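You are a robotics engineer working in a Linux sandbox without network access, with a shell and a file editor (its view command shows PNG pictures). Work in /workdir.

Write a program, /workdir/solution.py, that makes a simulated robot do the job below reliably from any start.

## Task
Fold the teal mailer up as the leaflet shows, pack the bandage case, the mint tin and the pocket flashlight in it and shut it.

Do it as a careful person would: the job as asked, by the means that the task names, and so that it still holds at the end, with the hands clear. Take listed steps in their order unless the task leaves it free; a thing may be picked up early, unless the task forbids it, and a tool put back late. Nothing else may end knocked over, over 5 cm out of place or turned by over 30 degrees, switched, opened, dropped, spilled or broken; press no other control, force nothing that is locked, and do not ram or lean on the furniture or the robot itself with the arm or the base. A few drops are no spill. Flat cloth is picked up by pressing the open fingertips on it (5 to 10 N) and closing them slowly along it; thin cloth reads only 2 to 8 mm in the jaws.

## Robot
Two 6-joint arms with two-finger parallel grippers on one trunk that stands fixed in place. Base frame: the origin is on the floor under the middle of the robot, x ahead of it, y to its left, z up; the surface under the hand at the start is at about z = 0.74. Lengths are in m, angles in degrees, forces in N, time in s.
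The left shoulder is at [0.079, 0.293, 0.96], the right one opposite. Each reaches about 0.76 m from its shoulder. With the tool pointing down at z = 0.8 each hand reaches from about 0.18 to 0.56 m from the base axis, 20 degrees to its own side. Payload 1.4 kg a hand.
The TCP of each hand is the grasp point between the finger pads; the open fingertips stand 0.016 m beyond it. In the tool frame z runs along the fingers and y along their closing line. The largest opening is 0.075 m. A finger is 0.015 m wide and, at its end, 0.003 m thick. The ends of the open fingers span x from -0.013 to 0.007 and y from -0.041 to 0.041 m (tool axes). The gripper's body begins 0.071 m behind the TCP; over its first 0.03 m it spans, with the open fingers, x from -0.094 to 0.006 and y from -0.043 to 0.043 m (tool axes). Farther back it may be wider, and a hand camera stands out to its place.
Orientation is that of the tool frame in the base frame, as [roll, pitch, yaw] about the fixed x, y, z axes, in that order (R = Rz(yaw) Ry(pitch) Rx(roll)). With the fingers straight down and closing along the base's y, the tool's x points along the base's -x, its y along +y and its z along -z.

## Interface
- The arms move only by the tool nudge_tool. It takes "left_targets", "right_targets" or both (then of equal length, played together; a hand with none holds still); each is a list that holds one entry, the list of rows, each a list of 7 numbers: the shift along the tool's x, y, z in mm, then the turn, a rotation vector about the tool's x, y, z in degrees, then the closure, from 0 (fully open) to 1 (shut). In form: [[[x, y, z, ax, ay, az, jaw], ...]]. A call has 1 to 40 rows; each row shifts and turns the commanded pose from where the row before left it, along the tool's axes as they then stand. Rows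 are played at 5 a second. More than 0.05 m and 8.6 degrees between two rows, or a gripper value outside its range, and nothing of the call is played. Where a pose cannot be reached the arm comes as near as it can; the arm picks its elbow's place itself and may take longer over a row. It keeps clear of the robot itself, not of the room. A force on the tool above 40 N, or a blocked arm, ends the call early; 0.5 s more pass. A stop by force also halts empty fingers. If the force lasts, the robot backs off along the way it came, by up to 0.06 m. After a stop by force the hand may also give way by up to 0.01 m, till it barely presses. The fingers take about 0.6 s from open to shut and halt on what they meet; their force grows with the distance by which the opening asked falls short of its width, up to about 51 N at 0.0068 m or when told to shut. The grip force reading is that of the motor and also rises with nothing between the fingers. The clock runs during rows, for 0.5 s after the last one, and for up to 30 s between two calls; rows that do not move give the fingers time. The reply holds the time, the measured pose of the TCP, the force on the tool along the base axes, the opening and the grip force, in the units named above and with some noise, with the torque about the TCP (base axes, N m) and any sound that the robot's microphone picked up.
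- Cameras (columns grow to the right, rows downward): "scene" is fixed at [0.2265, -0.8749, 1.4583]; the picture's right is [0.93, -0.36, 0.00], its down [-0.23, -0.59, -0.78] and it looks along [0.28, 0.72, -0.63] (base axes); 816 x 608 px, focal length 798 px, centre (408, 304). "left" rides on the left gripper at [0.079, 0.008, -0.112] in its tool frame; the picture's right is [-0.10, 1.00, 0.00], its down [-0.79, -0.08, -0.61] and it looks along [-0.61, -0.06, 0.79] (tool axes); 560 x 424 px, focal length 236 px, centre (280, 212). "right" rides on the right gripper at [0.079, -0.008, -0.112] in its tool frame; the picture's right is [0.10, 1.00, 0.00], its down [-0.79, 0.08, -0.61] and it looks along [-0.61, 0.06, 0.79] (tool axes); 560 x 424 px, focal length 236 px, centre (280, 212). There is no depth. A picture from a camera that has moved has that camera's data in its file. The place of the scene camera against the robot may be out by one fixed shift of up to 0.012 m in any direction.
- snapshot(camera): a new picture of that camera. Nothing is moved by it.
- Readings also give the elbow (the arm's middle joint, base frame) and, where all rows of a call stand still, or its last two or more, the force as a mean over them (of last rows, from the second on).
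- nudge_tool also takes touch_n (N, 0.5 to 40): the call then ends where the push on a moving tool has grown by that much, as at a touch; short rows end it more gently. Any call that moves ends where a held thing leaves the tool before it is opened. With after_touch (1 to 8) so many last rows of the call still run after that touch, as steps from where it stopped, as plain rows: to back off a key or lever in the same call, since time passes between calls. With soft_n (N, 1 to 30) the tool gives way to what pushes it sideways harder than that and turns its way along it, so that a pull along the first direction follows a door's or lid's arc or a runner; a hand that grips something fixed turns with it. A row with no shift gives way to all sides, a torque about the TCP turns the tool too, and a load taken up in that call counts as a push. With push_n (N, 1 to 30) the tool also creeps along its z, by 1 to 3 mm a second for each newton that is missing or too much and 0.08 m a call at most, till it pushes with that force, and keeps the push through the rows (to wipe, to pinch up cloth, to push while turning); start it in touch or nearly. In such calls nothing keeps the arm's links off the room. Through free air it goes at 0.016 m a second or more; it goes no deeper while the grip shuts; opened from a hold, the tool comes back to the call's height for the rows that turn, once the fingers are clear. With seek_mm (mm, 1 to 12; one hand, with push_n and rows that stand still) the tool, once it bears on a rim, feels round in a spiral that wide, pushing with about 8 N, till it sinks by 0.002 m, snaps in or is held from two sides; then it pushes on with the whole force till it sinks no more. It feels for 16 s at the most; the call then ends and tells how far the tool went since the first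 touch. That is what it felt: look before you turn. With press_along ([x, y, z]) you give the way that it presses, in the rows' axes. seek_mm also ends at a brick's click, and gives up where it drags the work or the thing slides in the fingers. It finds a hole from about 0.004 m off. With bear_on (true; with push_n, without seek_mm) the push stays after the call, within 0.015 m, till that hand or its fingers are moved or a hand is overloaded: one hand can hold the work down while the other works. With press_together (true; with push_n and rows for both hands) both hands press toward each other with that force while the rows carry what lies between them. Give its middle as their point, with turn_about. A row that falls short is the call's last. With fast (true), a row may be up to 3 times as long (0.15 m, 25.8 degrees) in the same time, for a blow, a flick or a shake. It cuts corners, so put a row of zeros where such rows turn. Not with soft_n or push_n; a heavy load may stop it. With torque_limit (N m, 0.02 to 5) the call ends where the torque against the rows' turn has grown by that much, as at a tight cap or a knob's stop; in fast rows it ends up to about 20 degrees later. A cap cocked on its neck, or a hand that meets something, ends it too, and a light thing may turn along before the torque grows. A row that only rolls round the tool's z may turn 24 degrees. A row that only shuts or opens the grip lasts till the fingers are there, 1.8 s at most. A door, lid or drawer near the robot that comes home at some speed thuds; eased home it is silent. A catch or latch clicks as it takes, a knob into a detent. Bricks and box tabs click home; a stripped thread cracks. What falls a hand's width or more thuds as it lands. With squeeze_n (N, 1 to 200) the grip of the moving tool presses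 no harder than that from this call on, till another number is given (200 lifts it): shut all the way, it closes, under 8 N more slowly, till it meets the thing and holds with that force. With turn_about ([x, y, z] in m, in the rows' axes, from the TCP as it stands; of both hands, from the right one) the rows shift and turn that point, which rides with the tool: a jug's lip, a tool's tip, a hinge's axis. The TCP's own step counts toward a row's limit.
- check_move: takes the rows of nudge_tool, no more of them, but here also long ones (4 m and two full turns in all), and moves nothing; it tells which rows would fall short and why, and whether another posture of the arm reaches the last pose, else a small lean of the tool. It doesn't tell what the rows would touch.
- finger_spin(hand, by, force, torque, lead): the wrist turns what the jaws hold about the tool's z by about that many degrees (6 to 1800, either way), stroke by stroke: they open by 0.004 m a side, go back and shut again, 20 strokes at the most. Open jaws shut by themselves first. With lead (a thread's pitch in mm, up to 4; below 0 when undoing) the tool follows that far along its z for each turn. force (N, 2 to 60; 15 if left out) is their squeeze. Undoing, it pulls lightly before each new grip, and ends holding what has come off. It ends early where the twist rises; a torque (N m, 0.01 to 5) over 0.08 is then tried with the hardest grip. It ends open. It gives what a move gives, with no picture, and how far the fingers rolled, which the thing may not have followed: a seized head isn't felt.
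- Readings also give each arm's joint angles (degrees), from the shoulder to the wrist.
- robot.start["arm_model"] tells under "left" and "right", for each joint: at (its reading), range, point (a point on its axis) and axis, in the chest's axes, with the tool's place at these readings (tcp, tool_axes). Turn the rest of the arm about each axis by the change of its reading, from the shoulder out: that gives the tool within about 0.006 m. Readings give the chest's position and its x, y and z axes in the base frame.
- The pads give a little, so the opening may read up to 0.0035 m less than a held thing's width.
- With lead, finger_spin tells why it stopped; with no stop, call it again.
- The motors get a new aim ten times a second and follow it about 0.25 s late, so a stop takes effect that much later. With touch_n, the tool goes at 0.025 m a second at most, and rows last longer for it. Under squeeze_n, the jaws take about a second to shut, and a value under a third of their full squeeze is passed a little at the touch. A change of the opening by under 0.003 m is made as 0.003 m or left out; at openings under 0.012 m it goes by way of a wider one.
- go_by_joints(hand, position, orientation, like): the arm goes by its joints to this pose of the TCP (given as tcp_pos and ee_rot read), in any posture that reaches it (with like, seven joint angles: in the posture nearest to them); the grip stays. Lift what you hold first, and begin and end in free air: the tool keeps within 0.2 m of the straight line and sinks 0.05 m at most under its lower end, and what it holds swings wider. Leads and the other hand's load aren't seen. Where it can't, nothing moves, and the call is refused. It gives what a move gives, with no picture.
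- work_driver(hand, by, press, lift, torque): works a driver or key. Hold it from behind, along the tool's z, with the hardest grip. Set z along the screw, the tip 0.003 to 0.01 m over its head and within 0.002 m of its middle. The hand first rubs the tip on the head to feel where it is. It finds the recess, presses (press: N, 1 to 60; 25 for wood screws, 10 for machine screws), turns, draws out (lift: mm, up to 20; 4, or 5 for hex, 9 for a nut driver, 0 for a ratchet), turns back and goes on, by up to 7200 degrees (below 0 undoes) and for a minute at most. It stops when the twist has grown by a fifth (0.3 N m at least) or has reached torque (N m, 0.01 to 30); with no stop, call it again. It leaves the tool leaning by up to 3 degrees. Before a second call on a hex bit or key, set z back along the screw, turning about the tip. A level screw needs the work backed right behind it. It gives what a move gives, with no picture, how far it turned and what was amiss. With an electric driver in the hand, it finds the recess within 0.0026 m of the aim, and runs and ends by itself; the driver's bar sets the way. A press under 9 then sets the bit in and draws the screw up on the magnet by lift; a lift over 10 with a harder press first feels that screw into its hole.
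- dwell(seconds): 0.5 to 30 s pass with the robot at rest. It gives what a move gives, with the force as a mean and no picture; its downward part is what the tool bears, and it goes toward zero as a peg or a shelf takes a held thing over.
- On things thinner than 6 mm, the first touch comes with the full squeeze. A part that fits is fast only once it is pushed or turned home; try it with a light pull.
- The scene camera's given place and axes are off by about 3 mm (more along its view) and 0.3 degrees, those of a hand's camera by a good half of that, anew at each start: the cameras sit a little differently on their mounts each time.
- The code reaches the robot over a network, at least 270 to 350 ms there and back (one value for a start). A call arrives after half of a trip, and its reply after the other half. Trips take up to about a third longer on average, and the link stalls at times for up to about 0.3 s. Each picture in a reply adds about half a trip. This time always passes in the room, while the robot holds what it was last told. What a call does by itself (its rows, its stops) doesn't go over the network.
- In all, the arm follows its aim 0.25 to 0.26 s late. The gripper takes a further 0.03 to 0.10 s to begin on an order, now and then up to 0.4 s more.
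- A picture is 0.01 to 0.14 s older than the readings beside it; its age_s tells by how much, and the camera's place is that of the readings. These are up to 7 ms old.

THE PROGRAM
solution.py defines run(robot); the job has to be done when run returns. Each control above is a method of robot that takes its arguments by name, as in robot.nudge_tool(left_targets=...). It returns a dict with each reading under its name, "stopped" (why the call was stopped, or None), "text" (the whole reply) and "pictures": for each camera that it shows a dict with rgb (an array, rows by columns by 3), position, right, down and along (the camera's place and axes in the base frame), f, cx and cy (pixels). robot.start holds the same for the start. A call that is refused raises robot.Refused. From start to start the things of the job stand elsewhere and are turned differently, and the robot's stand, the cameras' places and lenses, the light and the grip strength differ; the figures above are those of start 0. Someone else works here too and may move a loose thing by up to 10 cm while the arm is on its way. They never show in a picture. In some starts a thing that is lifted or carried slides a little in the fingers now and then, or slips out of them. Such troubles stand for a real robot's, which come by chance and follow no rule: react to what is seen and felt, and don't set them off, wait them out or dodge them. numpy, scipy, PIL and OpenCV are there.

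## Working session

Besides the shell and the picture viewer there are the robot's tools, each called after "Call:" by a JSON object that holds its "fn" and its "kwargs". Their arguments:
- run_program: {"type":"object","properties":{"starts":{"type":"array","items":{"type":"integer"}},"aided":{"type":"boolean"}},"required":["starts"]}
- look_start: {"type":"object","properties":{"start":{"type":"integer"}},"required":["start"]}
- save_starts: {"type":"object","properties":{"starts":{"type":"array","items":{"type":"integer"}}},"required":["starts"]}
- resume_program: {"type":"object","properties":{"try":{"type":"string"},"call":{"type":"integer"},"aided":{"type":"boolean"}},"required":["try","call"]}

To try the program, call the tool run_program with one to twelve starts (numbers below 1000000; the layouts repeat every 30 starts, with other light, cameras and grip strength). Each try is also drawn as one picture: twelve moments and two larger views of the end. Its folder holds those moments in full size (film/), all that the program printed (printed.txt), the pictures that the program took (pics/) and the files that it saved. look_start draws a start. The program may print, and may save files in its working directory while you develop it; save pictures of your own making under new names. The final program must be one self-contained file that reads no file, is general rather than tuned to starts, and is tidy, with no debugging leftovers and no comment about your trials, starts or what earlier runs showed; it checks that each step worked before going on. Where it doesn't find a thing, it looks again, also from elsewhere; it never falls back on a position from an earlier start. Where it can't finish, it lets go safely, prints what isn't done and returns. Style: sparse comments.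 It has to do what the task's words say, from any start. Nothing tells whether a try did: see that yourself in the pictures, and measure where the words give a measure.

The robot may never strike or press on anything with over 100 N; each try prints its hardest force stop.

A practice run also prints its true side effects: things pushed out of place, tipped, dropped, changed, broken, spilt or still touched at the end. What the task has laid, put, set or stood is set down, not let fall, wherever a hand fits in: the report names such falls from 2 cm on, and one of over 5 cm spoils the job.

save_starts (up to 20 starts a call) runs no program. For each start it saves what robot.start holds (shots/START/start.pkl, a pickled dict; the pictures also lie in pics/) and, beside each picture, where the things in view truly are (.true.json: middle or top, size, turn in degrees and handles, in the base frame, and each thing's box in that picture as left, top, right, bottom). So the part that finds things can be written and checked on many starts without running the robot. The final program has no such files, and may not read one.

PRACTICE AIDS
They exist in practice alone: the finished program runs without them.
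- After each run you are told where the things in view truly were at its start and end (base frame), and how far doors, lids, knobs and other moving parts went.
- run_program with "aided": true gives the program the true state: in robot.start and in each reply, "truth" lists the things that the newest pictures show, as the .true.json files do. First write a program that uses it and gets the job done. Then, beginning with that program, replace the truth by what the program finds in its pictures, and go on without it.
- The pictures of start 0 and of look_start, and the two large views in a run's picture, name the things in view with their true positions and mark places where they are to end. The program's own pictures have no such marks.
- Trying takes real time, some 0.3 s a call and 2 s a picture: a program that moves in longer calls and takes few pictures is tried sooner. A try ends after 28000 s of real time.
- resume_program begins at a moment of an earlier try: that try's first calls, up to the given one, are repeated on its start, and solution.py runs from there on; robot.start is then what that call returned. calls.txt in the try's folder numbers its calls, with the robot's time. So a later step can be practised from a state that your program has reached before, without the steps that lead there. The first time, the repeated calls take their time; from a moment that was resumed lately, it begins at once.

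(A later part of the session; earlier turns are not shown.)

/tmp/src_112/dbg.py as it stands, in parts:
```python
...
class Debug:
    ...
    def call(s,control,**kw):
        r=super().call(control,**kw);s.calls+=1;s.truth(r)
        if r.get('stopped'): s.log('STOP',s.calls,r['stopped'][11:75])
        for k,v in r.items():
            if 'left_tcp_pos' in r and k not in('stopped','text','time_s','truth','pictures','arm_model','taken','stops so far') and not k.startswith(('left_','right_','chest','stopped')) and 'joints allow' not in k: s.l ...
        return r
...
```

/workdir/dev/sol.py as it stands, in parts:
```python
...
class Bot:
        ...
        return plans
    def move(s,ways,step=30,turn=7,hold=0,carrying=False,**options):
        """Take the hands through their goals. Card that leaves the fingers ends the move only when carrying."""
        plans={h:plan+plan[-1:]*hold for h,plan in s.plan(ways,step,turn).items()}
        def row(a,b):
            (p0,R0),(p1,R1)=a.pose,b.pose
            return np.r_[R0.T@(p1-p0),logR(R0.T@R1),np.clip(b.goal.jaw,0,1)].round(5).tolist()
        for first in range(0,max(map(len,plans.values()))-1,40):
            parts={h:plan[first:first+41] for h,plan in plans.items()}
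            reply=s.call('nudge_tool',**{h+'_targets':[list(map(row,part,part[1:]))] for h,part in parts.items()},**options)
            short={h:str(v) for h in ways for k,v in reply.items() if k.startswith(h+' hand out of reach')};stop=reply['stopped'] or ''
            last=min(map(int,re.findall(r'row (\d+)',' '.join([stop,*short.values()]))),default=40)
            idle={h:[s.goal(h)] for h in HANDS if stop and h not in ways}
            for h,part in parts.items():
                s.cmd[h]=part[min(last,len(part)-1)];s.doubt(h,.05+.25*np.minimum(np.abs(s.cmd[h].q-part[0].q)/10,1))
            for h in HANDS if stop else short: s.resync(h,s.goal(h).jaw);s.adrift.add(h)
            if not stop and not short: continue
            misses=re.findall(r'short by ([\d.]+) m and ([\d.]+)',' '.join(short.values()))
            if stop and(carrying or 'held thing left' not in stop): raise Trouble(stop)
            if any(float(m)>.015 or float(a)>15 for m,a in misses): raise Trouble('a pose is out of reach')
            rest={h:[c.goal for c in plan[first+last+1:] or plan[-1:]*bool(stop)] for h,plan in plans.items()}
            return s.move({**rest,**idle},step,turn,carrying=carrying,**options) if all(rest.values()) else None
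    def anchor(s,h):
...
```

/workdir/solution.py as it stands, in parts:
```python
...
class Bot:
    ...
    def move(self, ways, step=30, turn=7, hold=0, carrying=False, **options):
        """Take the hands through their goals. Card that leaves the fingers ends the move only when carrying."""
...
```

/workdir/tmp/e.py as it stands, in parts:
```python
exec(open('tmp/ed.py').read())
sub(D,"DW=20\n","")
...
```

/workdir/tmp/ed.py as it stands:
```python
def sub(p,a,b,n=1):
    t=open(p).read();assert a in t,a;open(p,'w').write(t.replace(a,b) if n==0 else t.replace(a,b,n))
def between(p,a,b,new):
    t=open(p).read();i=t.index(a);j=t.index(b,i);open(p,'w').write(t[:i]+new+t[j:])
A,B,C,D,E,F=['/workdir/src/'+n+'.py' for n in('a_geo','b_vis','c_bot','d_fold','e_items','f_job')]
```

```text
truly, at the end (base frame, m): teal mailer right wall top middle [0.381, -0.107, 0.813], turned to 89.5 degrees (shut 90.0, open 0.0); teal mailer left wall top middle [0.419, 0.09, 0.813], turned to 87.4 degrees (shut 90.0, open 0.0); teal mailer right outer wall middle [0.381, -0.11, 0.777], turned to 89.6 degrees (shut 90.0, open 0.0); teal mailer right lid wing middle [0.384, -0.1, 0.784], turned to 89.2 degrees (shut 90.0, open 0.0); teal mailer right inner wall middle [0.382, -0.103, 0.778], turned to 90.0 degrees (shut 90.0, open 0.0); teal mailer left outer wall middle [0.419, 0.093, 0.777], turned to 89.6 degrees (shut 90.0, open 0.0); teal mailer left lid wing middle [0.418, 0.082, 0.784], turned to 89.2 degrees (shut 90.0, open 0.0); teal mailer left inner wall middle [0.418, 0.086, 0.778], turned to 92.0 degrees (shut 90.0, open 0.0); teal mailer front wall middle [0.339, 0.003, 0.777], turned to 89.4 degrees (shut 90.0, open 0.0); teal mailer tuck flap middle [0.342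, 0.002, 0.776], turned to 88.3 degrees (shut 90.0, open 0.0); teal mailer lid middle [0.4, -0.009, 0.81], turned to 91.3 degrees (shut 90.0, open 0.0); leaflet middle [0.703, -0.331, 0.873], turned -94.0 degrees
truly, parts that move: teal mailer left inner wall turns from 90 (shut) to 0 (open) degrees: 0 at the start, 0 to 139.4 on the way, 92 at the end; teal mailer left wall top turns from 90 (shut) to 0 (open) degrees: 0 at the start, -0.5 to 90 on the way, 87.4 at the end; teal mailer left outer wall turns from 90 (shut) to 0 (open) degrees: 0 at the start, 0 to 90.5 on the way, 89.6 at the end; teal mailer left front ear turns from 90 (shut) to 0 (open) degrees: -0 at the start, -78.9 to 166.9 on the way, 89.6 at the end; teal mailer right front ear turns from 90 (shut) to 0 (open) degrees: -0 at the start, -78.9 to 166.5 on the way, 89.6 at the end; teal mailer right outer wall turns from 90 (shut) to 0 (open) degrees: 0 at the start, 0 to 90.4 on the way, 89.6 at the end; teal mailer right wall top turns from 90 (shut) to 0 (open) degrees: 0 at the start, -0.4 to 91.4 on the way, 89.5 at the end; teal mailer left back ear turns from 90 (shut) to 0 (open) degrees: 0 at the start, 0 to 172 on the way, 89.5 at the end
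The mailer is folded, packed and shut.

start 88: the program ran to its end; ended at 927 s after 468 calls; force stops 0; side effects: none; picture: runs/117_start88/film.png
truly, at the start (base frame, m): teal mailer middle [0.294, 0.088, 0.741], turned -81.0 degrees; bandage case middle [0.474, 0.358, 0.748], turned -89.0 degrees; teal mailer inside top [0.298, 0.089, 0.743], turned -81.0 degrees; mint tin middle [0.384, 0.322, 0.748], turned -167.0 degrees; pocket flashlight middle [0.302, -0.263, 0.748], turned -6.0 degrees; teal mailer right outer wall middle [0.315, -0.049, 0.741], turned to 0.0 degrees (shut 90.0, open 0.0); teal mailer right front ear middle [0.219, -0.052, 0.741], turned to -0.0 degrees (shut 90.0, open 0.0); teal mailer right wall top middle [0.321, -0.088, 0.741], turned to 0.0 degrees (shut 90.0, open 0.0); teal mailer right inner wall middle [0.326, -0.125, 0.741], turned to 0.0 degrees (shut 90.0, open 0.0); teal mailer right back ear middle [0.408, -0.024, 0.741], turned to 0.0 degrees (shut 90.0, open 0.0); teal mailer front wall middle [0.199, 0.074, 0.741], turned to 0.0 degrees (shut 90.0, open 0.0); teal mailer left wall top middle [0.268, 0.264, 0.741], turned to 0.0 degrees (shut 90.0, open 0.0); teal mailer left inner wall middle [0.262, 0.302, 0.741], turned to 0.0 degrees (shut 90.0, open 0.0); teal mailer left outer wall middle [0.274, 0.226, 0.741], turned to 0.0 degrees (shut 90.0, open 0.0); teal mailer back wall middle [0.39, 0.103, 0.741], turned to -0.0 degrees (shut 90.0, open 0.0); teal mailer left back ear middle [0.37, 0.229, 0.741], turned to 0.0 degrees (shut 90.0, open 0.0)
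truly, at the end (base frame, m): teal mailer right wall top middle [0.389, -0.085, 0.813], turned to 88.1 degrees (shut 90.0, open 0.0); teal mailer left wall top middle [0.422, 0.113, 0.813], turned to 89.0 degrees (shut 90.0, open 0.0); teal mailer right outer wall middle [0.388, -0.088, 0.777], turned to 89.6 degrees (shut 90.0, open 0.0); teal mailer right lid wing middle [0.391, -0.077, 0.784], turned to 90.1 degrees (shut 90.0, open 0.0); teal mailer right inner wall middle [0.389, -0.081, 0.778], turned to 91.3 degrees (shut 90.0, open 0.0); teal mailer left outer wall middle [0.423, 0.116, 0.777], turned to 89.6 degrees (shut 90.0, open 0.0); teal mailer left lid wing middle [0.422, 0.104, 0.784], turned to 90.2 degrees (shut 90.0, open 0.0); teal mailer left inner wall middle [0.422, 0.109, 0.778], turned to 90.4 degrees (shut 90.0, open 0.0); teal mailer front wall middle [0.344, 0.024, 0.777], turned to 89.3 degrees (shut 90.0, open 0.0); teal mailer tuck flap middle [0.347, 0.024, 0.776], turned to 88.4 degrees (shut 90.0, open 0.0); teal mailer lid middle [0.406, 0.014, 0.81], turned to 91.2 degrees (shut 90.0, open 0.0); teal mailer back wall middle [0.466, 0.004, 0.777], turned to 91.0 degrees (shut 90.0, open 0.0); leaflet middle [0.724, -0.347, 0.873], turned -89.0 degrees
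truly, parts that move: teal mailer right outer wall turns from 90 (shut) to 0 (open) degrees: 0 at the start, 0 to 90.4 on the way, 89.6 at the end; teal mailer right front ear turns from 90 (shut) to 0 (open) degrees: -0 at the start, -78.9 to 163.9 on the way, 89.6 at the end; teal mailer right wall top turns from 90 (shut) to 0 (open) degrees: 0 at the start, -0.6 to 90.5 on the way, 88.1 at the end; teal mailer right inner wall turns from 90 (shut) to 0 (open) degrees: 0 at the start, 0 to 139.4 on the way, 91.3 at the end; teal mailer right back ear turns from 90 (shut) to 0 (open) degrees: 0 at the start, 0 to 172 on the way, 89.5 at the end; teal mailer front wall turns from 90 (shut) to 0 (open) degrees: 0 at the start, 0 to 161.7 on the way, 89.3 at the end; teal mailer left wall top turns from 90 (shut) to 0 (open) degrees: 0 at the start, -0.5 to 91 on the way, 89 at the end; teal mailer left inner wall turns from 90 (shut) to 0 (open) degrees: 0 at the start, 0 to 139.4 on the way, 90.4 at the end
The mailer is folded, packed and shut.

start 89: the program ran to its end; ended at 902 s after 477 calls; force stops 0; side effects: none; picture: runs/117_start89/film.png
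truly, at the start (base frame, m): teal mailer middle [0.38, 0.06, 0.741], turned -100.0 degrees; bandage case middle [0.413, 0.421, 0.748], turned -52.0 degrees; teal mailer inside top [0.384, 0.059, 0.743], turned -100.0 degrees; mint tin middle [0.604, 0.262, 0.748], turned 12.0 degrees; pocket flashlight middle [0.477, -0.294, 0.748], turned -158.0 degrees; teal mailer right front ear middle [0.264, -0.05, 0.741], turned to -0.0 degrees (shut 90.0, open 0.0); teal mailer left inner wall middle [0.416, 0.273, 0.741], turned to 0.0 degrees (shut 90.0, open 0.0); teal mailer left wall top middle [0.41, 0.235, 0.741], turned to 0.0 degrees (shut 90.0, open 0.0); teal mailer left outer wall middle [0.403, 0.197, 0.741], turned to 0.0 degrees (shut 90.0, open 0.0); teal mailer left front ear middle [0.307, 0.202, 0.741], turned to -0.0 degrees (shut 90.0, open 0.0); teal mailer right outer wall middle [0.356, -0.077, 0.741], turned to 0.0 degrees (shut 90.0, open 0.0); teal mailer right wall top middle [0.35, -0.116, 0.741], turned to 0.0 degrees (shut 90.0, open 0.0); teal mailer front wall middle [0.284, 0.076, 0.741], turned to 0.0 degrees (shut 90.0, open 0.0); teal mailer right inner wall middle [0.343, -0.153, 0.741], turned to 0.0 degrees (shut 90.0, open 0.0); teal mailer left back ear middle [0.495, 0.169, 0.741], turned to 0.0 degrees (shut 90.0, open 0.0); teal mailer right back ear middle [0.452, -0.082, 0.741], turned to 0.0 degrees (shut 90.0, open 0.0)
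truly, at the end (base frame, m): teal mailer right wall top middle [0.395, -0.093, 0.813], turned to 88.3 degrees (shut 90.0, open 0.0); teal mailer left wall top middle [0.439, 0.103, 0.813], turned to 86.5 degrees (shut 90.0, open 0.0); teal mailer right outer wall middle [0.395, -0.096, 0.777], turned to 89.6 degrees (shut 90.0, open 0.0); teal mailer left outer wall middle [0.44, 0.106, 0.777], turned to 89.6 degrees (shut 90.0, open 0.0); teal mailer left lid wing middle [0.438, 0.095, 0.784], turned to 89.2 degrees (shut 90.0, open 0.0); teal mailer left inner wall middle [0.438, 0.099, 0.778], turned to 92.9 degrees (shut 90.0, open 0.0); teal mailer right lid wing middle [0.398, -0.085, 0.784], turned to 89.3 degrees (shut 90.0, open 0.0); teal mailer right inner wall middle [0.396, -0.089, 0.778], turned to 91.1 degrees (shut 90.0, open 0.0); teal mailer front wall middle [0.357, 0.019, 0.777], turned to 89.3 degrees (shut 90.0, open 0.0); teal mailer tuck flap middle [0.36, 0.018, 0.776], turned to 88.5 degrees (shut 90.0, open 0.0); teal mailer lid middle [0.417, 0.005, 0.81], turned to 91.2 degrees (shut 90.0, open 0.0); teal mailer back wall middle [0.477, -0.008, 0.777], turned to 91.0 degrees (shut 90.0, open 0.0)
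truly, parts that move: teal mailer right front ear turns from 90 (shut) to 0 (open) degrees: -0 at the start, -78.8 to 165.8 on the way, 89.6 at the end; teal mailer left inner wall turns from 90 (shut) to 0 (open) degrees: 0 at the start, 0 to 139.8 on the way, 92.9 at the end; teal mailer left wall top turns from 90 (shut) to 0 (open) degrees: 0 at the start, -0.7 to 88.5 on the way, 86.5 at the end; teal mailer left outer wall turns from 90 (shut) to 0 (open) degrees: 0 at the start, 0 to 90.5 on the way, 89.6 at the end; teal mailer left front ear turns from 90 (shut) to 0 (open) degrees: -0 at the start, -78.8 to 164.6 on the way, 89.6 at the end; teal mailer right outer wall turns from 90 (shut) to 0 (open) degrees: 0 at the start, 0 to 90.4 on the way, 89.6 at the end; teal mailer right wall top turns from 90 (shut) to 0 (open) degrees: 0 at the start, -0.5 to 90.1 on the way, 88.3 at the end; teal mailer front wall turns from 90 (shut) to 0 (open) degrees: 0 at the start, 0 to 161.4 on the way, 89.3 at the end
The mailer is folded, packed and shut.

start 93: the program ran to its end; ended at 926 s after 471 calls; force stops 0; side effects: none; picture: runs/117_start93/film.png
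truly, at the start (base frame, m): teal mailer middle [0.431, -0.043, 0.741], turned -103.0 degrees; bandage case middle [0.736, 0.201, 0.748], turned 137.0 degrees; teal mailer inside top [0.435, -0.043, 0.743], turned -103.0 degrees; mint tin middle [0.416, 0.267, 0.748], turned 153.0 degrees; pocket flashlight middle [0.615, -0.283, 0.748], turned -153.0 degrees; teal mailer right front ear middle [0.309, -0.145, 0.741], turned to -0.0 degrees (shut 90.0, open 0.0); teal mailer right outer wall middle [0.4, -0.178, 0.741], turned to 0.0 degrees (shut 90.0, open 0.0); teal mailer right wall top middle [0.391, -0.216, 0.741], turned to 0.0 degrees (shut 90.0, open 0.0); teal mailer front wall middle [0.337, -0.02, 0.741], turned to 0.0 degrees (shut 90.0, open 0.0); teal mailer right inner wall middle [0.382, -0.253, 0.741], turned to 0.0 degrees (shut 90.0, open 0.0); teal mailer right back ear middle [0.495, -0.189, 0.741], turned to 0.0 degrees (shut 90.0, open 0.0); teal mailer back wall middle [0.526, -0.065, 0.741], turned to -0.0 degrees (shut 90.0, open 0.0); teal mailer left front ear middle [0.367, 0.104, 0.741], turned to -0.0 degrees (shut 90.0, open 0.0); teal mailer left outer wall middle [0.463, 0.093, 0.741], turned to 0.0 degrees (shut 90.0, open 0.0); teal mailer right lid wing middle [0.592, -0.202, 0.741], turned to 0.0 degrees (shut 90.0, open 0.0); teal mailer left wall top middle [0.472, 0.131, 0.741], turned to 0.0 degrees (shut 90.0, open 0.0)
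truly, at the end (base frame, m): teal mailer right wall top middle [0.397, -0.087, 0.813], turned to 84.4 degrees (shut 90.0, open 0.0); teal mailer left wall top middle [0.441, 0.109, 0.813], turned to 89.0 degrees (shut 90.0, open 0.0); teal mailer right outer wall middle [0.397, -0.09, 0.777], turned to 89.6 degrees (shut 90.0, open 0.0); teal mailer right lid wing middle [0.4, -0.079, 0.784], turned to 90.2 degrees (shut 90.0, open 0.0); teal mailer right inner wall middle [0.398, -0.083, 0.778], turned to 95.0 degrees (shut 90.0, open 0.0); teal mailer left outer wall middle [0.441, 0.112, 0.777], turned to 89.6 degrees (shut 90.0, open 0.0); teal mailer left lid wing middle [0.44, 0.101, 0.784], turned to 89.7 degrees (shut 90.0, open 0.0); teal mailer left inner wall middle [0.44, 0.105, 0.778], turned to 90.4 degrees (shut 90.0, open 0.0); teal mailer front wall middle [0.359, 0.024, 0.777], turned to 89.3 degrees (shut 90.0, open 0.0); teal mailer tuck flap middle [0.362, 0.024, 0.776], turned to 88.4 degrees (shut 90.0, open 0.0); teal mailer lid middle [0.419, 0.011, 0.81], turned to 91.2 degrees (shut 90.0, open 0.0); teal mailer back wall middle [0.479, -0.002, 0.777], turned to 91.0 degrees (shut 90.0, open 0.0)
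truly, parts that move: teal mailer right front ear turns from 90 (shut) to 0 (open) degrees: -0 at the start, -78.9 to 167 on the way, 89.6 at the end; teal mailer right outer wall turns from 90 (shut) to 0 (open) degrees: 0 at the start, 0 to 90.5 on the way, 89.6 at the end; teal mailer right wall top turns from 90 (shut) to 0 (open) degrees: 0 at the start, -0.7 to 86.1 on the way, 84.4 at the end; teal mailer front wall turns from 90 (shut) to 0 (open) degrees: 0 at the start, 0 to 161.6 on the way, 89.3 at the end; teal mailer right inner wall turns from 90 (shut) to 0 (open) degrees: 0 at the start, 0 to 138.5 on the way, 95 at the end; teal mailer right back ear turns from 90 (shut) to 0 (open) degrees: 0 at the start, 0 to 172 on the way, 89.6 at the end; teal mailer back wall turns from 90 (shut) to 0 (open) degrees: -0 at the start, -0 to 92 on the way, 91 at the end; teal mailer left front ear turns from 90 (shut) to 0 (open) degrees: -0 at the start, -78.9 to 164.3 on the way, 89.6 at the end
The mailer is folded, packed and shut.

start 94: the program ran to its end; ended at 1073 s after 528 calls; force stops 0; side effects: none; picture: runs/117_start94/film.png
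truly, at the start (base frame, m): teal mailer middle [0.481, 0.142, 0.741], turned -36.0 degrees; bandage case middle [0.293, 0.435, 0.748], turned 87.0 degrees; teal mailer inside top [0.484, 0.145, 0.743], turned -36.0 degrees; mint tin middle [0.379, 0.452, 0.748], turned 98.0 degrees; pocket flashlight middle [0.297, -0.438, 0.748], turned 20.0 degrees; teal mailer left inner wall middle [0.307, 0.269, 0.741], turned to 0.0 degrees (shut 90.0, open 0.0); teal mailer left wall top middle [0.337, 0.246, 0.741], turned to 0.0 degrees (shut 90.0, open 0.0); teal mailer left outer wall middle [0.369, 0.223, 0.741], turned to 0.0 degrees (shut 90.0, open 0.0); teal mailer left front ear middle [0.322, 0.139, 0.741], turned to -0.0 degrees (shut 90.0, open 0.0); teal mailer left back ear middle [0.434, 0.294, 0.741], turned to 0.0 degrees (shut 90.0, open 0.0); teal mailer front wall middle [0.425, 0.063, 0.741], turned to 0.0 degrees (shut 90.0, open 0.0); teal mailer left lid wing middle [0.499, 0.367, 0.741], turned to 0.0 degrees (shut 90.0, open 0.0); teal mailer right front ear middle [0.528, -0.011, 0.741], turned to -0.0 degrees (shut 90.0, open 0.0); teal mailer back wall middle [0.538, 0.22, 0.741], turned to -0.0 degrees (shut 90.0, open 0.0); teal mailer lid middle [0.594, 0.297, 0.741], turned to -0.0 degrees (shut 90.0, open 0.0); teal mailer right outer wall middle [0.594, 0.06, 0.741], turned to 0.0 degrees (shut 90.0, open 0.0)
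truly, at the end (base frame, m): teal mailer right wall top middle [0.381, -0.082, 0.813], turned to 88.7 degrees (shut 90.0, open 0.0); teal mailer left wall top middle [0.42, 0.115, 0.813], turned to 89.6 degrees (shut 90.0, open 0.0); teal mailer right outer wall middle [0.381, -0.085, 0.777], turned to 89.6 degrees (shut 90.0, open 0.0); teal mailer right lid wing middle [0.384, -0.074, 0.784], turned to 90.0 degrees (shut 90.0, open 0.0); teal mailer right inner wall middle [0.382, -0.078, 0.778], turned to 90.8 degrees (shut 90.0, open 0.0); teal mailer left outer wall middle [0.421, 0.118, 0.777], turned to 89.6 degrees (shut 90.0, open 0.0); teal mailer left lid wing middle [0.419, 0.106, 0.784], turned to 90.4 degrees (shut 90.0, open 0.0); teal mailer left inner wall middle [0.419, 0.111, 0.778], turned to 89.8 degrees (shut 90.0, open 0.0); teal mailer front wall middle [0.34, 0.028, 0.777], turned to 89.3 degrees (shut 90.0, open 0.0); teal mailer tuck flap middle [0.343, 0.028, 0.777], turned to 89.0 degrees (shut 90.0, open 0.0); teal mailer lid middle [0.401, 0.016, 0.811], turned to 90.7 degrees (shut 90.0, open 0.0); leaflet middle [0.744, -0.276, 0.873], turned -69.0 degrees
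truly, parts that move: teal mailer left inner wall turns from 90 (shut) to 0 (open) degrees: 0 at the start, 0 to 138.7 on the way, 89.8 at the end; teal mailer left wall top turns from 90 (shut) to 0 (open) degrees: 0 at the start, -0.4 to 91.5 on the way, 89.6 at the end; teal mailer left outer wall turns from 90 (shut) to 0 (open) degrees: 0 at the start, 0 to 90.5 on the way, 89.6 at the end; teal mailer left front ear turns from 90 (shut) to 0 (open) degrees: -0 at the start, -78.9 to 166.7 on the way, 89.6 at the end; teal mailer left back ear turns from 90 (shut) to 0 (open) degrees: 0 at the start, 0 to 172 on the way, 89.5 at the end; teal mailer front wall turns from 90 (shut) to 0 (open) degrees: 0 at the start, 0 to 161.7 on the way, 89.3 at the end; teal mailer left lid wing turns from 90 (shut) to 0 (open) degrees: 0 at the start, -4.7 to 172 on the way, 90.4 at the end; teal mailer right front ear turns from 90 (shut) to 0 (open) degrees: -0 at the start, -78.9 to 163.5 on the way, 89.6 at the end
The mailer is folded, packed and shut.

start 99: the program ran to its end; ended at 888 s after 477 calls; force stops 0; side effects: none; picture: runs/117_start99/film.png
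truly, at the start (base frame, m): teal mailer middle [0.353, 0.018, 0.741], turned -116.0 degrees; bandage case middle [0.576, 0.198, 0.748], turned -120.0 degrees; teal mailer inside top [0.357, 0.017, 0.743], turned -116.0 degrees; mint tin middle [0.409, 0.326, 0.748], turned -120.0 degrees; pocket flashlight middle [0.458, -0.388, 0.748], turned 163.0 degrees; teal mailer right outer wall middle [0.292, -0.106, 0.741], turned to 0.0 degrees (shut 90.0, open 0.0); teal mailer right wall top middle [0.275, -0.141, 0.741], turned to 0.0 degrees (shut 90.0, open 0.0); teal mailer left front ear middle [0.324, 0.175, 0.741], turned to -0.0 degrees (shut 90.0, open 0.0); teal mailer right back ear middle [0.383, -0.138, 0.741], turned to 0.0 degrees (shut 90.0, open 0.0); teal mailer right inner wall middle [0.258, -0.176, 0.741], turned to 0.0 degrees (shut 90.0, open 0.0); teal mailer left wall top middle [0.432, 0.178, 0.741], turned to 0.0 degrees (shut 90.0, open 0.0); teal mailer left inner wall middle [0.449, 0.212, 0.741], turned to 0.0 degrees (shut 90.0, open 0.0); teal mailer left outer wall middle [0.415, 0.143, 0.741], turned to 0.0 degrees (shut 90.0, open 0.0); teal mailer right front ear middle [0.211, -0.054, 0.741], turned to -0.0 degrees (shut 90.0, open 0.0); teal mailer back wall middle [0.44, -0.025, 0.741], turned to -0.0 degrees (shut 90.0, open 0.0); teal mailer right lid wing middle [0.474, -0.173, 0.741], turned to 0.0 degrees (shut 90.0, open 0.0)
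truly, at the end (base frame, m): teal mailer right wall top middle [0.402, -0.093, 0.813], turned to 89.5 degrees (shut 90.0, open 0.0); teal mailer left wall top middle [0.439, 0.104, 0.813], turned to 88.3 degrees (shut 90.0, open 0.0); teal mailer right outer wall middle [0.401, -0.096, 0.777], turned to 89.6 degrees (shut 90.0, open 0.0); teal mailer right lid wing middle [0.404, -0.085, 0.784], turned to 89.4 degrees (shut 90.0, open 0.0); teal mailer right inner wall middle [0.402, -0.089, 0.778], turned to 89.9 degrees (shut 90.0, open 0.0); teal mailer left outer wall middle [0.44, 0.108, 0.777], turned to 89.6 degrees (shut 90.0, open 0.0); teal mailer left lid wing middle [0.438, 0.096, 0.784], turned to 89.3 degrees (shut 90.0, open 0.0); teal mailer left inner wall middle [0.438, 0.101, 0.778], turned to 91.1 degrees (shut 90.0, open 0.0); teal mailer front wall middle [0.359, 0.017, 0.777], turned to 89.3 degrees (shut 90.0, open 0.0); teal mailer tuck flap middle [0.362, 0.017, 0.776], turned to 88.5 degrees (shut 90.0, open 0.0); teal mailer lid middle [0.421, 0.006, 0.81], turned to 91.2 degrees (shut 90.0, open 0.0)
truly, parts that move: teal mailer right outer wall turns from 90 (shut) to 0 (open) degrees: 0 at the start, 0 to 90.5 on the way, 89.6 at the end; teal mailer right wall top turns from 90 (shut) to 0 (open) degrees: 0 at the start, -0.6 to 91.2 on the way, 89.5 at the end; teal mailer left front ear turns from 90 (shut) to 0 (open) degrees: -0 at the start, -78.9 to 166.4 on the way, 89.6 at the end; teal mailer right back ear turns from 90 (shut) to 0 (open) degrees: 0 at the start, 0 to 172 on the way, 89.5 at the end; teal mailer right inner wall turns from 90 (shut) to 0 (open) degrees: 0 at the start, 0 to 138.1 on the way, 89.9 at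 the end; teal mailer left wall top turns from 90 (shut) to 0 (open) degrees: 0 at the start, -0.6 to 90.3 on the way, 88.3 at the end; teal mailer left inner wall turns from 90 (shut) to 0 (open) degrees: 0 at the start, 0 to 139.4 on the way, 91.1 at the end; teal mailer left outer wall turns from 90 (shut) to 0 (open) degrees: 0 at the start, -0.1 to 90.6 on the way, 89.6 at the end
The mailer is folded, packed and shut.

start 109: the program ran to its end; ended at 981 s after 537 calls; force stops 0; side effects: none; picture: runs/117_start109/film.png
truly, at the start (base frame, m): teal mailer middle [0.457, -0.034, 0.741], turned 174.0 degrees; bandage case middle [0.385, 0.316, 0.748], turned -177.0 degrees; teal mailer inside top [0.456, -0.038, 0.743], turned 174.0 degrees; mint tin middle [0.431, 0.176, 0.748], turned -14.0 degrees; pocket flashlight middle [0.385, -0.413, 0.748], turned 63.0 degrees; teal mailer right back ear middle [0.319, -0.115, 0.741], turned to 0.0 degrees (shut 90.0, open 0.0); teal mailer right lid wing middle [0.317, -0.213, 0.741], turned to 0.0 degrees (shut 90.0, open 0.0); teal mailer right front ear middle [0.341, 0.075, 0.741], turned to -0.0 degrees (shut 90.0, open 0.0); teal mailer right outer wall middle [0.319, -0.019, 0.741], turned to -0.0 degrees (shut 90.0, open 0.0); teal mailer right wall top middle [0.28, -0.014, 0.741], turned to -0.0 degrees (shut 90.0, open 0.0); teal mailer right inner wall middle [0.242, -0.01, 0.741], turned to -0.0 degrees (shut 90.0, open 0.0); teal mailer back wall middle [0.446, -0.131, 0.741], turned to -0.0 degrees (shut 90.0, open 0.0); teal mailer front wall middle [0.467, 0.062, 0.741], turned to 0.0 degrees (shut 90.0, open 0.0); teal mailer lid middle [0.435, -0.225, 0.741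], turned to -0.0 degrees (shut 90.0, open 0.0); teal mailer tuck flap middle [0.425, -0.317, 0.741], turned to -0.0 degrees (shut 90.0, open 0.0); teal mailer left back ear middle [0.573, -0.144, 0.741], turned to 0.0 degrees (shut 90.0, open 0.0)
truly, at the end (base frame, m): teal mailer right wall top middle [0.369, -0.092, 0.813], turned to 87.2 degrees (shut 90.0, open 0.0); teal mailer left wall top middle [0.406, 0.105, 0.813], turned to 88.8 degrees (shut 90.0, open 0.0); teal mailer right outer wall middle [0.368, -0.095, 0.777], turned to 89.6 degrees (shut 90.0, open 0.0); teal mailer right lid wing middle [0.371, -0.084, 0.784], turned to 89.8 degrees (shut 90.0, open 0.0); teal mailer right inner wall middle [0.37, -0.088, 0.778], turned to 92.2 degrees (shut 90.0, open 0.0); teal mailer left outer wall middle [0.407, 0.109, 0.777], turned to 89.6 degrees (shut 90.0, open 0.0); teal mailer left lid wing middle [0.405, 0.097, 0.784], turned to 89.5 degrees (shut 90.0, open 0.0); teal mailer left inner wall middle [0.405, 0.102, 0.778], turned to 90.7 degrees (shut 90.0, open 0.0); teal mailer front wall middle [0.327, 0.018, 0.777], turned to 89.3 degrees (shut 90.0, open 0.0); teal mailer tuck flap middle [0.33, 0.018, 0.776], turned to 88.9 degrees (shut 90.0, open 0.0); teal mailer lid middle [0.388, 0.007, 0.811], turned to 90.8 degrees (shut 90.0, open 0.0); teal mailer back wall middle [0.447, -0.004, 0.777], turned to 91.1 degrees (shut 90.0, open 0.0)
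truly, parts that move: teal mailer right back ear turns from 90 (shut) to 0 (open) degrees: 0 at the start, 0 to 172 on the way, 89.5 at the end; teal mailer right lid wing turns from 90 (shut) to 0 (open) degrees: 0 at the start, 0 to 172 on the way, 89.8 at the end; teal mailer right front ear turns from 90 (shut) to 0 (open) degrees: -0 at the start, -78.9 to 163.1 on the way, 89.7 at the end; teal mailer right outer wall turns from 90 (shut) to 0 (open) degrees: -0 at the start, -0 to 90.4 on the way, 89.6 at the end; teal mailer right wall top turns from 90 (shut) to 0 (open) degrees: -0 at the start, -0.5 to 89.8 on the way, 87.2 at the end; teal mailer right inner wall turns from 90 (shut) to 0 (open) degrees: -0 at the start, -0 to 138.6 on the way, 92.2 at the end; teal mailer back wall turns from 90 (shut) to 0 (open) degrees: -0 at the start, -0.3 to 91.7 on the way, 91.1 at the end; teal mailer front wall turns from 90 (shut) to 0 (open) degrees: 0 at the start, 0 to 161.7 on the way, 89.3 at the end
The mailer is folded, packed and shut.
```

```bash
cd /workdir; d=runs/117_start82; ls $d; wc -l $d/calls.txt; sed -n 185,212p $d/calls.txt | cut -c1-260; tail -3 $d/calls.txt | cut -c1-400
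```

```text
calls.txt
film
film.png
pics
printed.txt
solution.py
1183 runs/117_start82/calls.txt
185 343.9 s snapshot
186 345.7 s nudge_tool
187 346.0 s snapshot
188 346.5 s snapshot
189 349.5 s nudge_tool
190 351.4 s nudge_tool
191 353.6 s nudge_tool
192 353.9 s snapshot
193 354.4 s snapshot
194 354.9 s snapshot
195 357.2 s nudge_tool
196 357.6 s snapshot
197 358.1 s snapshot
198 358.6 s snapshot
199 363.1 s nudge_tool
200 367.4 s nudge_tool
201 367.7 s snapshot
202 368.2 s snapshot
203 372.1 s nudge_tool
204 376.8 s nudge_tool
205 377.8 s nudge_tool
206 378.9 s nudge_tool
207 379.9 s nudge_tool
208 380.9 s nudge_tool
209 382.0 s nudge_tool
210 383.0 s nudge_tool
211 384.0 s nudge_tool
212 385.1 s nudge_tool
1181 1386.8 s nudge_tool
1182 1387.8 s nudge_tool
1183 1388.9 s nudge_tool
```

View /workdir/runs/117_start82/film.png

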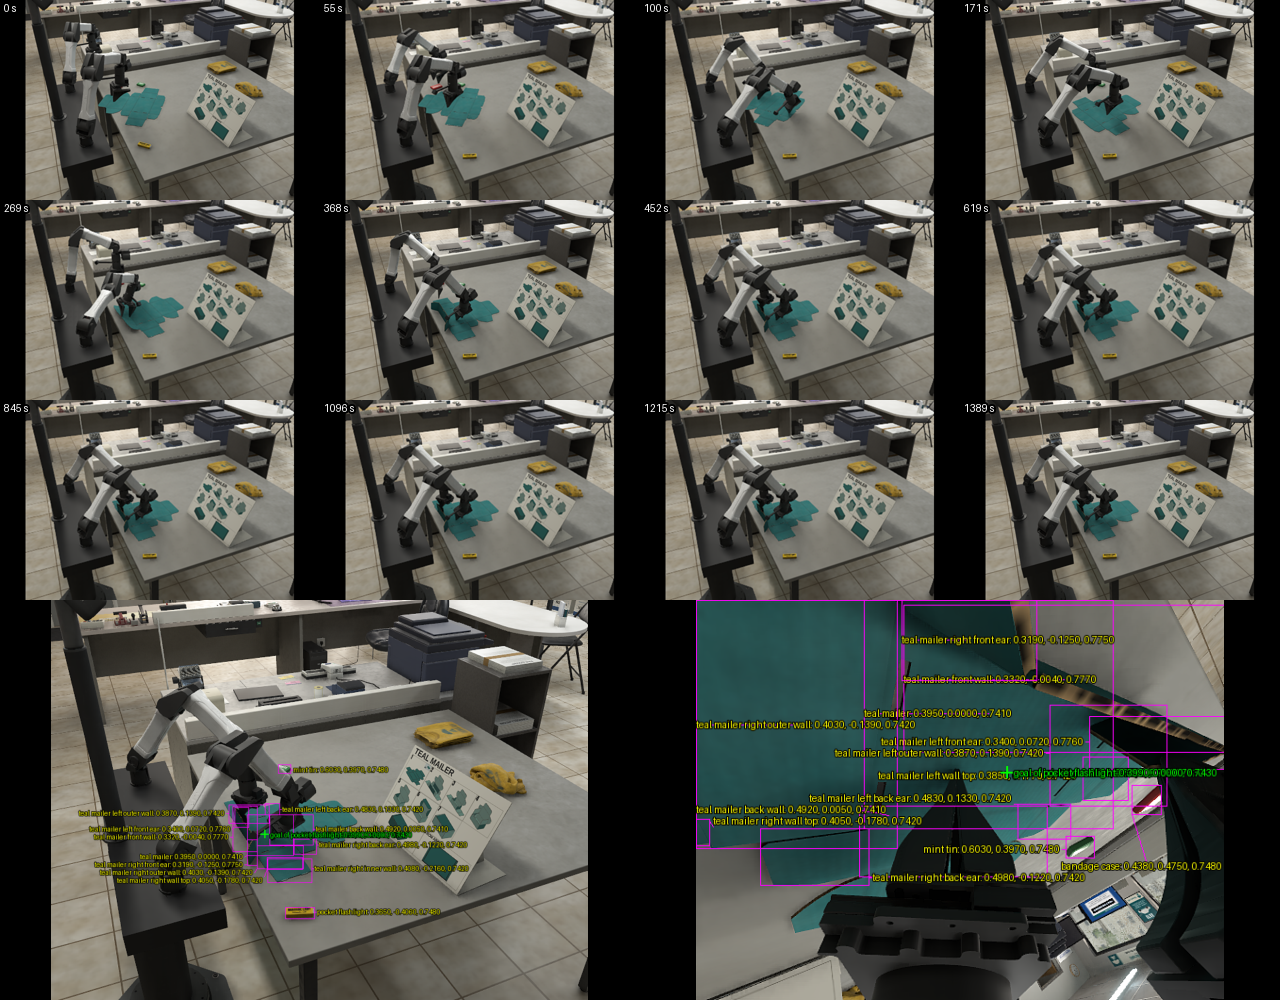

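```bash
cd /workdir; python3 - <<'E'
exec(open('tmp/ed.py').read())
sub(C,"def move(s,ways,step=30,turn=7,hold=0,carrying=False,**options):","def move(s,ways,step=30,turn=7,hold=0,carrying=False,resumes=5,**options):")
sub(C,"if any(float(m)>.015 or float(a)>15 for m,a in misses): raise","if not resumes or any(float(m)>.015 or float(a)>15 for m,a in misses): raise")
sub(C,"step,turn,carrying=carrying,**options) if all","step,turn,0,carrying,resumes-1,**options) if all")
E
sed -i 's/str(v)\[:160\]/str(v)[:260]/' src/dbg.py; tmp/rs "" "fold the right front ear"; cat solution.py
```

```text
import sys; sys.path.insert(0,'/workdir/dev')
from sol import *
def run(robot):
    s=Dev(robot)
    pass
    s.go(None,'fold the right front ear')
```

Call:
{"fn": "run_program", "kwargs": {"starts": [82], "aided": true}}

```text
start 82: the program ran to its end; ended at 460 s after 249 calls; force stops 0; side effects: none; picture: runs/118_start82/film.png
truly, at the start (base frame, m): teal mailer middle [0.521, 0.108, 0.741], turned 54.0 degrees; bandage case middle [0.412, 0.437, 0.748], turned -167.0 degrees; teal mailer inside top [0.517, 0.11, 0.743], turned 54.0 degrees; mint tin middle [0.603, 0.397, 0.748], turned -55.0 degrees; pocket flashlight middle [0.37, -0.31, 0.748], turned -46.0 degrees; teal mailer left inner wall middle [0.395, -0.068, 0.741], turned to 0.0 degrees (shut 90.0, open 0.0); teal mailer left back ear middle [0.369, 0.06, 0.741], turned to 0.0 degrees (shut 90.0, open 0.0); teal mailer left wall top middle [0.417, -0.037, 0.741], turned to 0.0 degrees (shut 90.0, open 0.0); teal mailer left lid wing middle [0.295, 0.123, 0.741], turned to 0.0 degrees (shut 90.0, open 0.0); teal mailer left outer wall middle [0.44, -0.005, 0.741], turned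 to 0.0 degrees (shut 90.0, open 0.0); teal mailer left front ear middle [0.524, -0.052, 0.741], turned to -0.0 degrees (shut 90.0, open 0.0); teal mailer back wall middle [0.442, 0.164, 0.741], turned to -0.0 degrees (shut 90.0, open 0.0); teal mailer lid middle [0.364, 0.22, 0.741], turned to -0.0 degrees (shut 90.0, open 0.0); teal mailer tuck flap middle [0.29, 0.273, 0.741], turned to -0.0 degrees (shut 90.0, open 0.0); teal mailer right lid wing middle [0.433, 0.316, 0.741], turned to 0.0 degrees (shut 90.0, open 0.0); teal mailer front wall middle [0.599, 0.051, 0.741], turned to 0.0 degrees (shut 90.0, open 0.0)
truly, at the end (base frame, m): teal mailer middle [0.395, -0.013, 0.742], turned -82.0 degrees; bandage case middle [0.345, 0.479, 0.748], turned -147.0 degrees; teal mailer inside top [0.399, -0.013, 0.743], turned -82.0 degrees; mint tin middle [0.603, 0.397, 0.748], turned -55.0 degrees; pocket flashlight middle [0.365, -0.404, 0.748], turned -20.0 degrees; teal mailer right front ear middle [0.326, -0.143, 0.773], turned to -45.5 degrees (shut 90.0, open 0.0); teal mailer left inner wall middle [0.365, 0.201, 0.742], turned to -0.0 degrees (shut 90.0, open 0.0); teal mailer left wall top middle [0.371, 0.163, 0.742], turned to 0.0 degrees (shut 90.0, open 0.0); teal mailer right inner wall middle [0.424, -0.227, 0.742], turned to 0.0 degrees (shut 90.0, open 0.0); teal mailer right wall top middle [0.419, -0.189, 0.742], turned to 0.1 degrees (shut 90.0, open 0.0); teal mailer left front ear middle [0.343, 0.075, 0.779], turned to 101.4 degrees (shut 90.0, open 0.0); teal mailer left outer wall middle [0.376, 0.125, 0.742], turned to 0.0 degrees (shut 90.0, open 0.0); teal mailer right outer wall middle [0.414, -0.151, 0.742], turned to 0.0 degrees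 (shut 90.0, open 0.0); teal mailer left back ear middle [0.472, 0.126, 0.742], turned to 0.0 degrees (shut 90.0, open 0.0); teal mailer front wall middle [0.329, -0.022, 0.776], turned to 82.8 degrees (shut 90.0, open 0.0); teal mailer right back ear middle [0.507, -0.127, 0.742], turned to 0.1 degrees (shut 90.0, open 0.0)
truly, parts that move: teal mailer left inner wall turns from 90 (shut) to 0 (open) degrees: 0 at the start, 0 to 0 on the way, -0 at the end; teal mailer left back ear turns from 90 (shut) to 0 (open) degrees: 0 at the start, 0 to 0.1 on the way, 0 at the end; teal mailer left wall top turns from 90 (shut) to 0 (open) degrees: 0 at the start, 0 to 0.1 on the way, 0 at the end; teal mailer left lid wing turns from 90 (shut) to 0 (open) degrees: 0 at the start, 0 to 0.1 on the way, 0 at the end; teal mailer left outer wall turns from 90 (shut) to 0 (open) degrees: 0 at the start, 0 to 0.2 on the way, 0 at the end; teal mailer left front ear turns from 90 (shut) to 0 (open) degrees: -0 at the start, -78.9 to 156.1 on the way, 101.4 at the end; teal mailer back wall turns from 90 (shut) to 0 (open) degrees: -0 at the start, -0.1 to -0 on the way, -0 at the end; teal mailer lid turns from 90 (shut) to 0 (open) degrees: -0 at the start, -0 to -0 on the way, -0 at the end
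```

```bash
cd /workdir; grep -n "== fold the left front ear" -A40 runs/118_start82/log.txt | cut -c1-380; grep -h "EXTRA.*reach" runs/112*/log.txt | cut -c1-250 | head -20
```

```text
96:== fold the left front ear 177 cpu30
97-CK 177 fold the left front ear 310s
98-look 181 glance 0.0% (388,-1,-88)  | T+8,+2,+1
99-  pinched 2.0 | T+7,+2,+2 FW=88 LFE=10
100-EXTRA 183 left hand out of reach, approached as far as the arm can row 19 (row 19: the arm would meet the other arm; short by 0.005 m and 7.0 degrees)
101-EXTRA 184 left hand out of reach, approached as far as the arm can row 1 (row 1: the arm would meet the other arm; short by 0.009 m and 8.0 degrees)
102-EXTRA 185 left hand out of reach, approached as far as the arm can row 1 (row 1: the arm would meet the other arm; short by 0.009 m and 8.0 degrees)
103-EXTRA 186 left hand out of reach, approached as far as the arm can row 1 (row 1: the arm would meet the other arm; short by 0.009 m and 8.0 degrees)
104-EXTRA 187 left hand out of reach, approached as far as the arm can row 1 (row 1: the arm would meet the other arm; short by 0.01 m and 8.0 degrees)
105-EXTRA 188 left hand out of reach, approached as far as the arm can row 1 (row 1: the arm would meet the other arm; short by 0.009 m and 8.0 degrees)
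106-TROUBLE a pose is out of reach | T+7,+2,+2 LFE=153
107-  anchor left (5,-1,-2)
108-  scan left front ear -44.0 (-5) 2.227356
109-look 195 achieve 0.1% (388,-2,-87) lfe=-4 | T+8,-1,+1 FW=83 LFE=90
110-CK 195 fold the left front ear 347s
111-  searched 0.0188 0.0175 (388,-6,-87)
112-look 199 glance 1.9% (388,-2,-87)  | T+8,-1,+1
113-  pinched 0.0 | T+8,-1,+1
114-EXTRA 201 left hand out of reach, approached as far as the arm can row 19 (row 19: the arm would meet the other arm; short by 0.005 m and 8.0 degrees)
115-EXTRA 202 left hand out of reach, approached as far as the arm can row 1 (row 1: the arm would meet the other arm; short by 0.008 m and 7.0 degrees)
116-EXTRA 203 left hand out of reach, approached as far as the arm can row 1 (row 1: the arm would meet the other arm; short by 0.008 m and 7.0 degrees)
117-EXTRA 204 left hand out of reach, approached as far as the arm can row 1 (row 1: the arm would meet the other arm; short by 0.008 m and 7.0 degrees)
118-EXTRA 205 left hand out of reach, approached as far as the arm can row 1 (row 1: the arm would meet the other arm; short by 0.008 m and 7.0 degrees)
119-EXTRA 206 left hand out of reach, approached as far as the arm can row 1 (row 1: the arm would meet the other arm; short by 0.008 m and 7.0 degrees)
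120-TROUBLE a pose is out of reach | T+8,-1,+1 LFE=156
121-  anchor left (4,-0,-1)
122-look 213 achieve 0.2% (388,-2,-87)  | T+6,-4,+3 LFE=98
123-CK 213 fold the left front ear 385s
124-  searched 0.0237 0.0259 (386,-10,-85)
125-look 217 glance 2.4% (389,-3,-87)  | T+5,-3,+3
126-  pinched 0.0 | T+5,-3,+3
127-EXTRA 219 left hand out of reach, approached as far as the arm can row 18 (row 18: the arm would meet the other arm; short by 0.006 m and 8.0 degrees)
128-EXTRA 220 left hand out of reach, approached as far as the arm can row 1 (row 1: the arm would meet the other arm; short by 0.005 m and 4.0 degrees)
129-EXTRA 221 left hand out of reach, approached as far as the arm can row 1 (row 1: the arm would meet the other arm; short by 0.005 m and 4.0 degrees)
130-EXTRA 222 left hand out of reach, approached as far as the arm can row 1 (row 1: the arm would meet the other arm; short by 0.005 m and 4.0 degrees)
131-EXTRA 223 left hand out of reach, approached as far as the arm can row 1 (row 1: the arm would meet the other arm; short by 0.006 m and 4.0 degrees)
132-EXTRA 224 left hand out of reach, approached as far as the arm can row 1 (row 1: the arm would meet the other arm; short by 0.005 m and 4.0 degrees)
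133-TROUBLE a pose is out of reach | T+5,-3,+3 LFE=150
134-  anchor left (6,-2,3)
135-look 231 achieve 0.6% (389,-3,-87)  | T+5,-7,+4 LFE=100
136-CK 231 fold the left front ear 422s
```

```bash
cd /workdir; sed -n 55,97p runs/118_start82/log.txt | cut -c1-200; for d in runs/112*; do grep -A3 "== fold the left front ear" $d/log.txt | grep look | cut -c1-90; done
```

```text
look 88 stroke 0.2% (465,56,-9)  | T+7,-1,+1
  stroke (6, 2) 40 (465,56,-9) (449,33,-47)
look 91 stroke 0.3% (464,56,-9)  | T+8,-1,+1
  slid (-10,-1,1) (-1,-1,-2)
  searched 0.124 7.59e-05 (455,44,-29)
look 97 stroke 0.0% (455,44,-29)  | T+9,-0,+1
  stroke (6, 2) 40 (455,44,-29) (446,30,-53)
look 100 stroke 0.1% (455,44,-29)  | T+9,+0,+1
  slid (-6,-1,1) (1,-3,-3)
look 106 stroke 0.0% (448,34,-43)  | T+9,+1,+0
  stroke (0, 10) 40 (448,34,-43) (433,10,-86)
look 109 stroke 0.4% (448,34,-43)  | T+9,+1,+0
  slid (-13,1,1) (-5,-2,-2)
look 115 stroke 0.0% (445,13,-75)  | T+9,+2,+2
  stroke (0, 1) 50 (445,13,-75) (433,10,-86)
look 118 stroke 0.3% (446,13,-74)  | T+8,+2,+1
  slid (-6,-1,2) (-1,-1,-3)
look 124 stroke 0.1% (443,10,-81)  | T+9,+1,+1
  stroke (0, 1) 50 (443,10,-81) (433,10,-86)
look 127 stroke 0.2% (443,11,-81)  | T+9,+0,+1
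  slid (-0,-3,2) (1,-0,-2)
look 133 stroke 0.1% (438,10,-84)  | T+9,+0,+1
look 137 achieve 0.0% (438,9,-84)  | T+9,+1,+1
== fold the front wall 137 cpu26
CK 137 fold the front 203s
look 140 glance 0.0% (438,9,-84)  | T+9,+1,+1
  pry 0.4 58.5 (-1,-105,0) | T+9,+1,+1
  pried 24 56.5 (3,-2,2) | T+9,+0,+1 FW=24
look 150 pry 0.0% (439,8,-84) front=6 | T+9,+2,+1 FW=8
CK 150 pried 241s
look 154 glance 0.3% (439,8,-84)  | T+9,+2,+1
  under (55,61) (6,-2,-1) | T+9,+2,+1 FW=63
  flat (44,162) | T+9,+2,+1 FW=162 LFE=-79 RFE=-79
look 164 achieve 0.0% (439,8,-84) front=97 lfe=-43 rfe=-44 | T+9,+2,+1 FW=97 LFE=-45 RFE=-45
== shift the blank 164 cpu29
CK 164 shift the blank 293s
  stroke (0, 1) 50 (439,8,-84) (385,0,-90)
look 167 stroke 0.1% (439,8,-84)  | T+9,+2,+1
  slid (11,-3,2) (4,-0,-2)
look 173 stroke 0.1% (387,-0,-87)  | T+9,+1,+0
look 177 achieve 0.0% (387,-0,-87)  | T+9,+1,+0
== fold the left front ear 177 cpu30
CK 177 fold the left front ear 310s
look 140 glance 0.0% (371,21,-90)  | T+2,+2,+0
look 146 glance 0.0% (379,37,-87)  | T-14,+0,-0
look 111 glance 0.0% (390,-0,-89)  | T+4,-4,-1
look 135 glance 0.0% (376,11,-90)  | T-5,+7,+1
look 109 glance 0.0% (386,-1,-91)  | T+10,-2,-0
look 118 glance 0.0% (391,-1,-87)  | T+2,+0,+0
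look 101 glance 0.0% (386,-1,-92)  | T+9,+5,+1
look 184 glance 0.2% (389,0,-89)  | T+11,-0,+1
look 98 glance 0.0% (389,-1,-90)  | T-1,+3,+0
look 127 glance 0.0% (389,-1,-91)  | T-4,-4,+0
look 146 glance 0.0% (391,0,-91)  | T+0,+2,+1
look 139 glance 0.0% (391,1,-90)  | T+0,-3,-1
```

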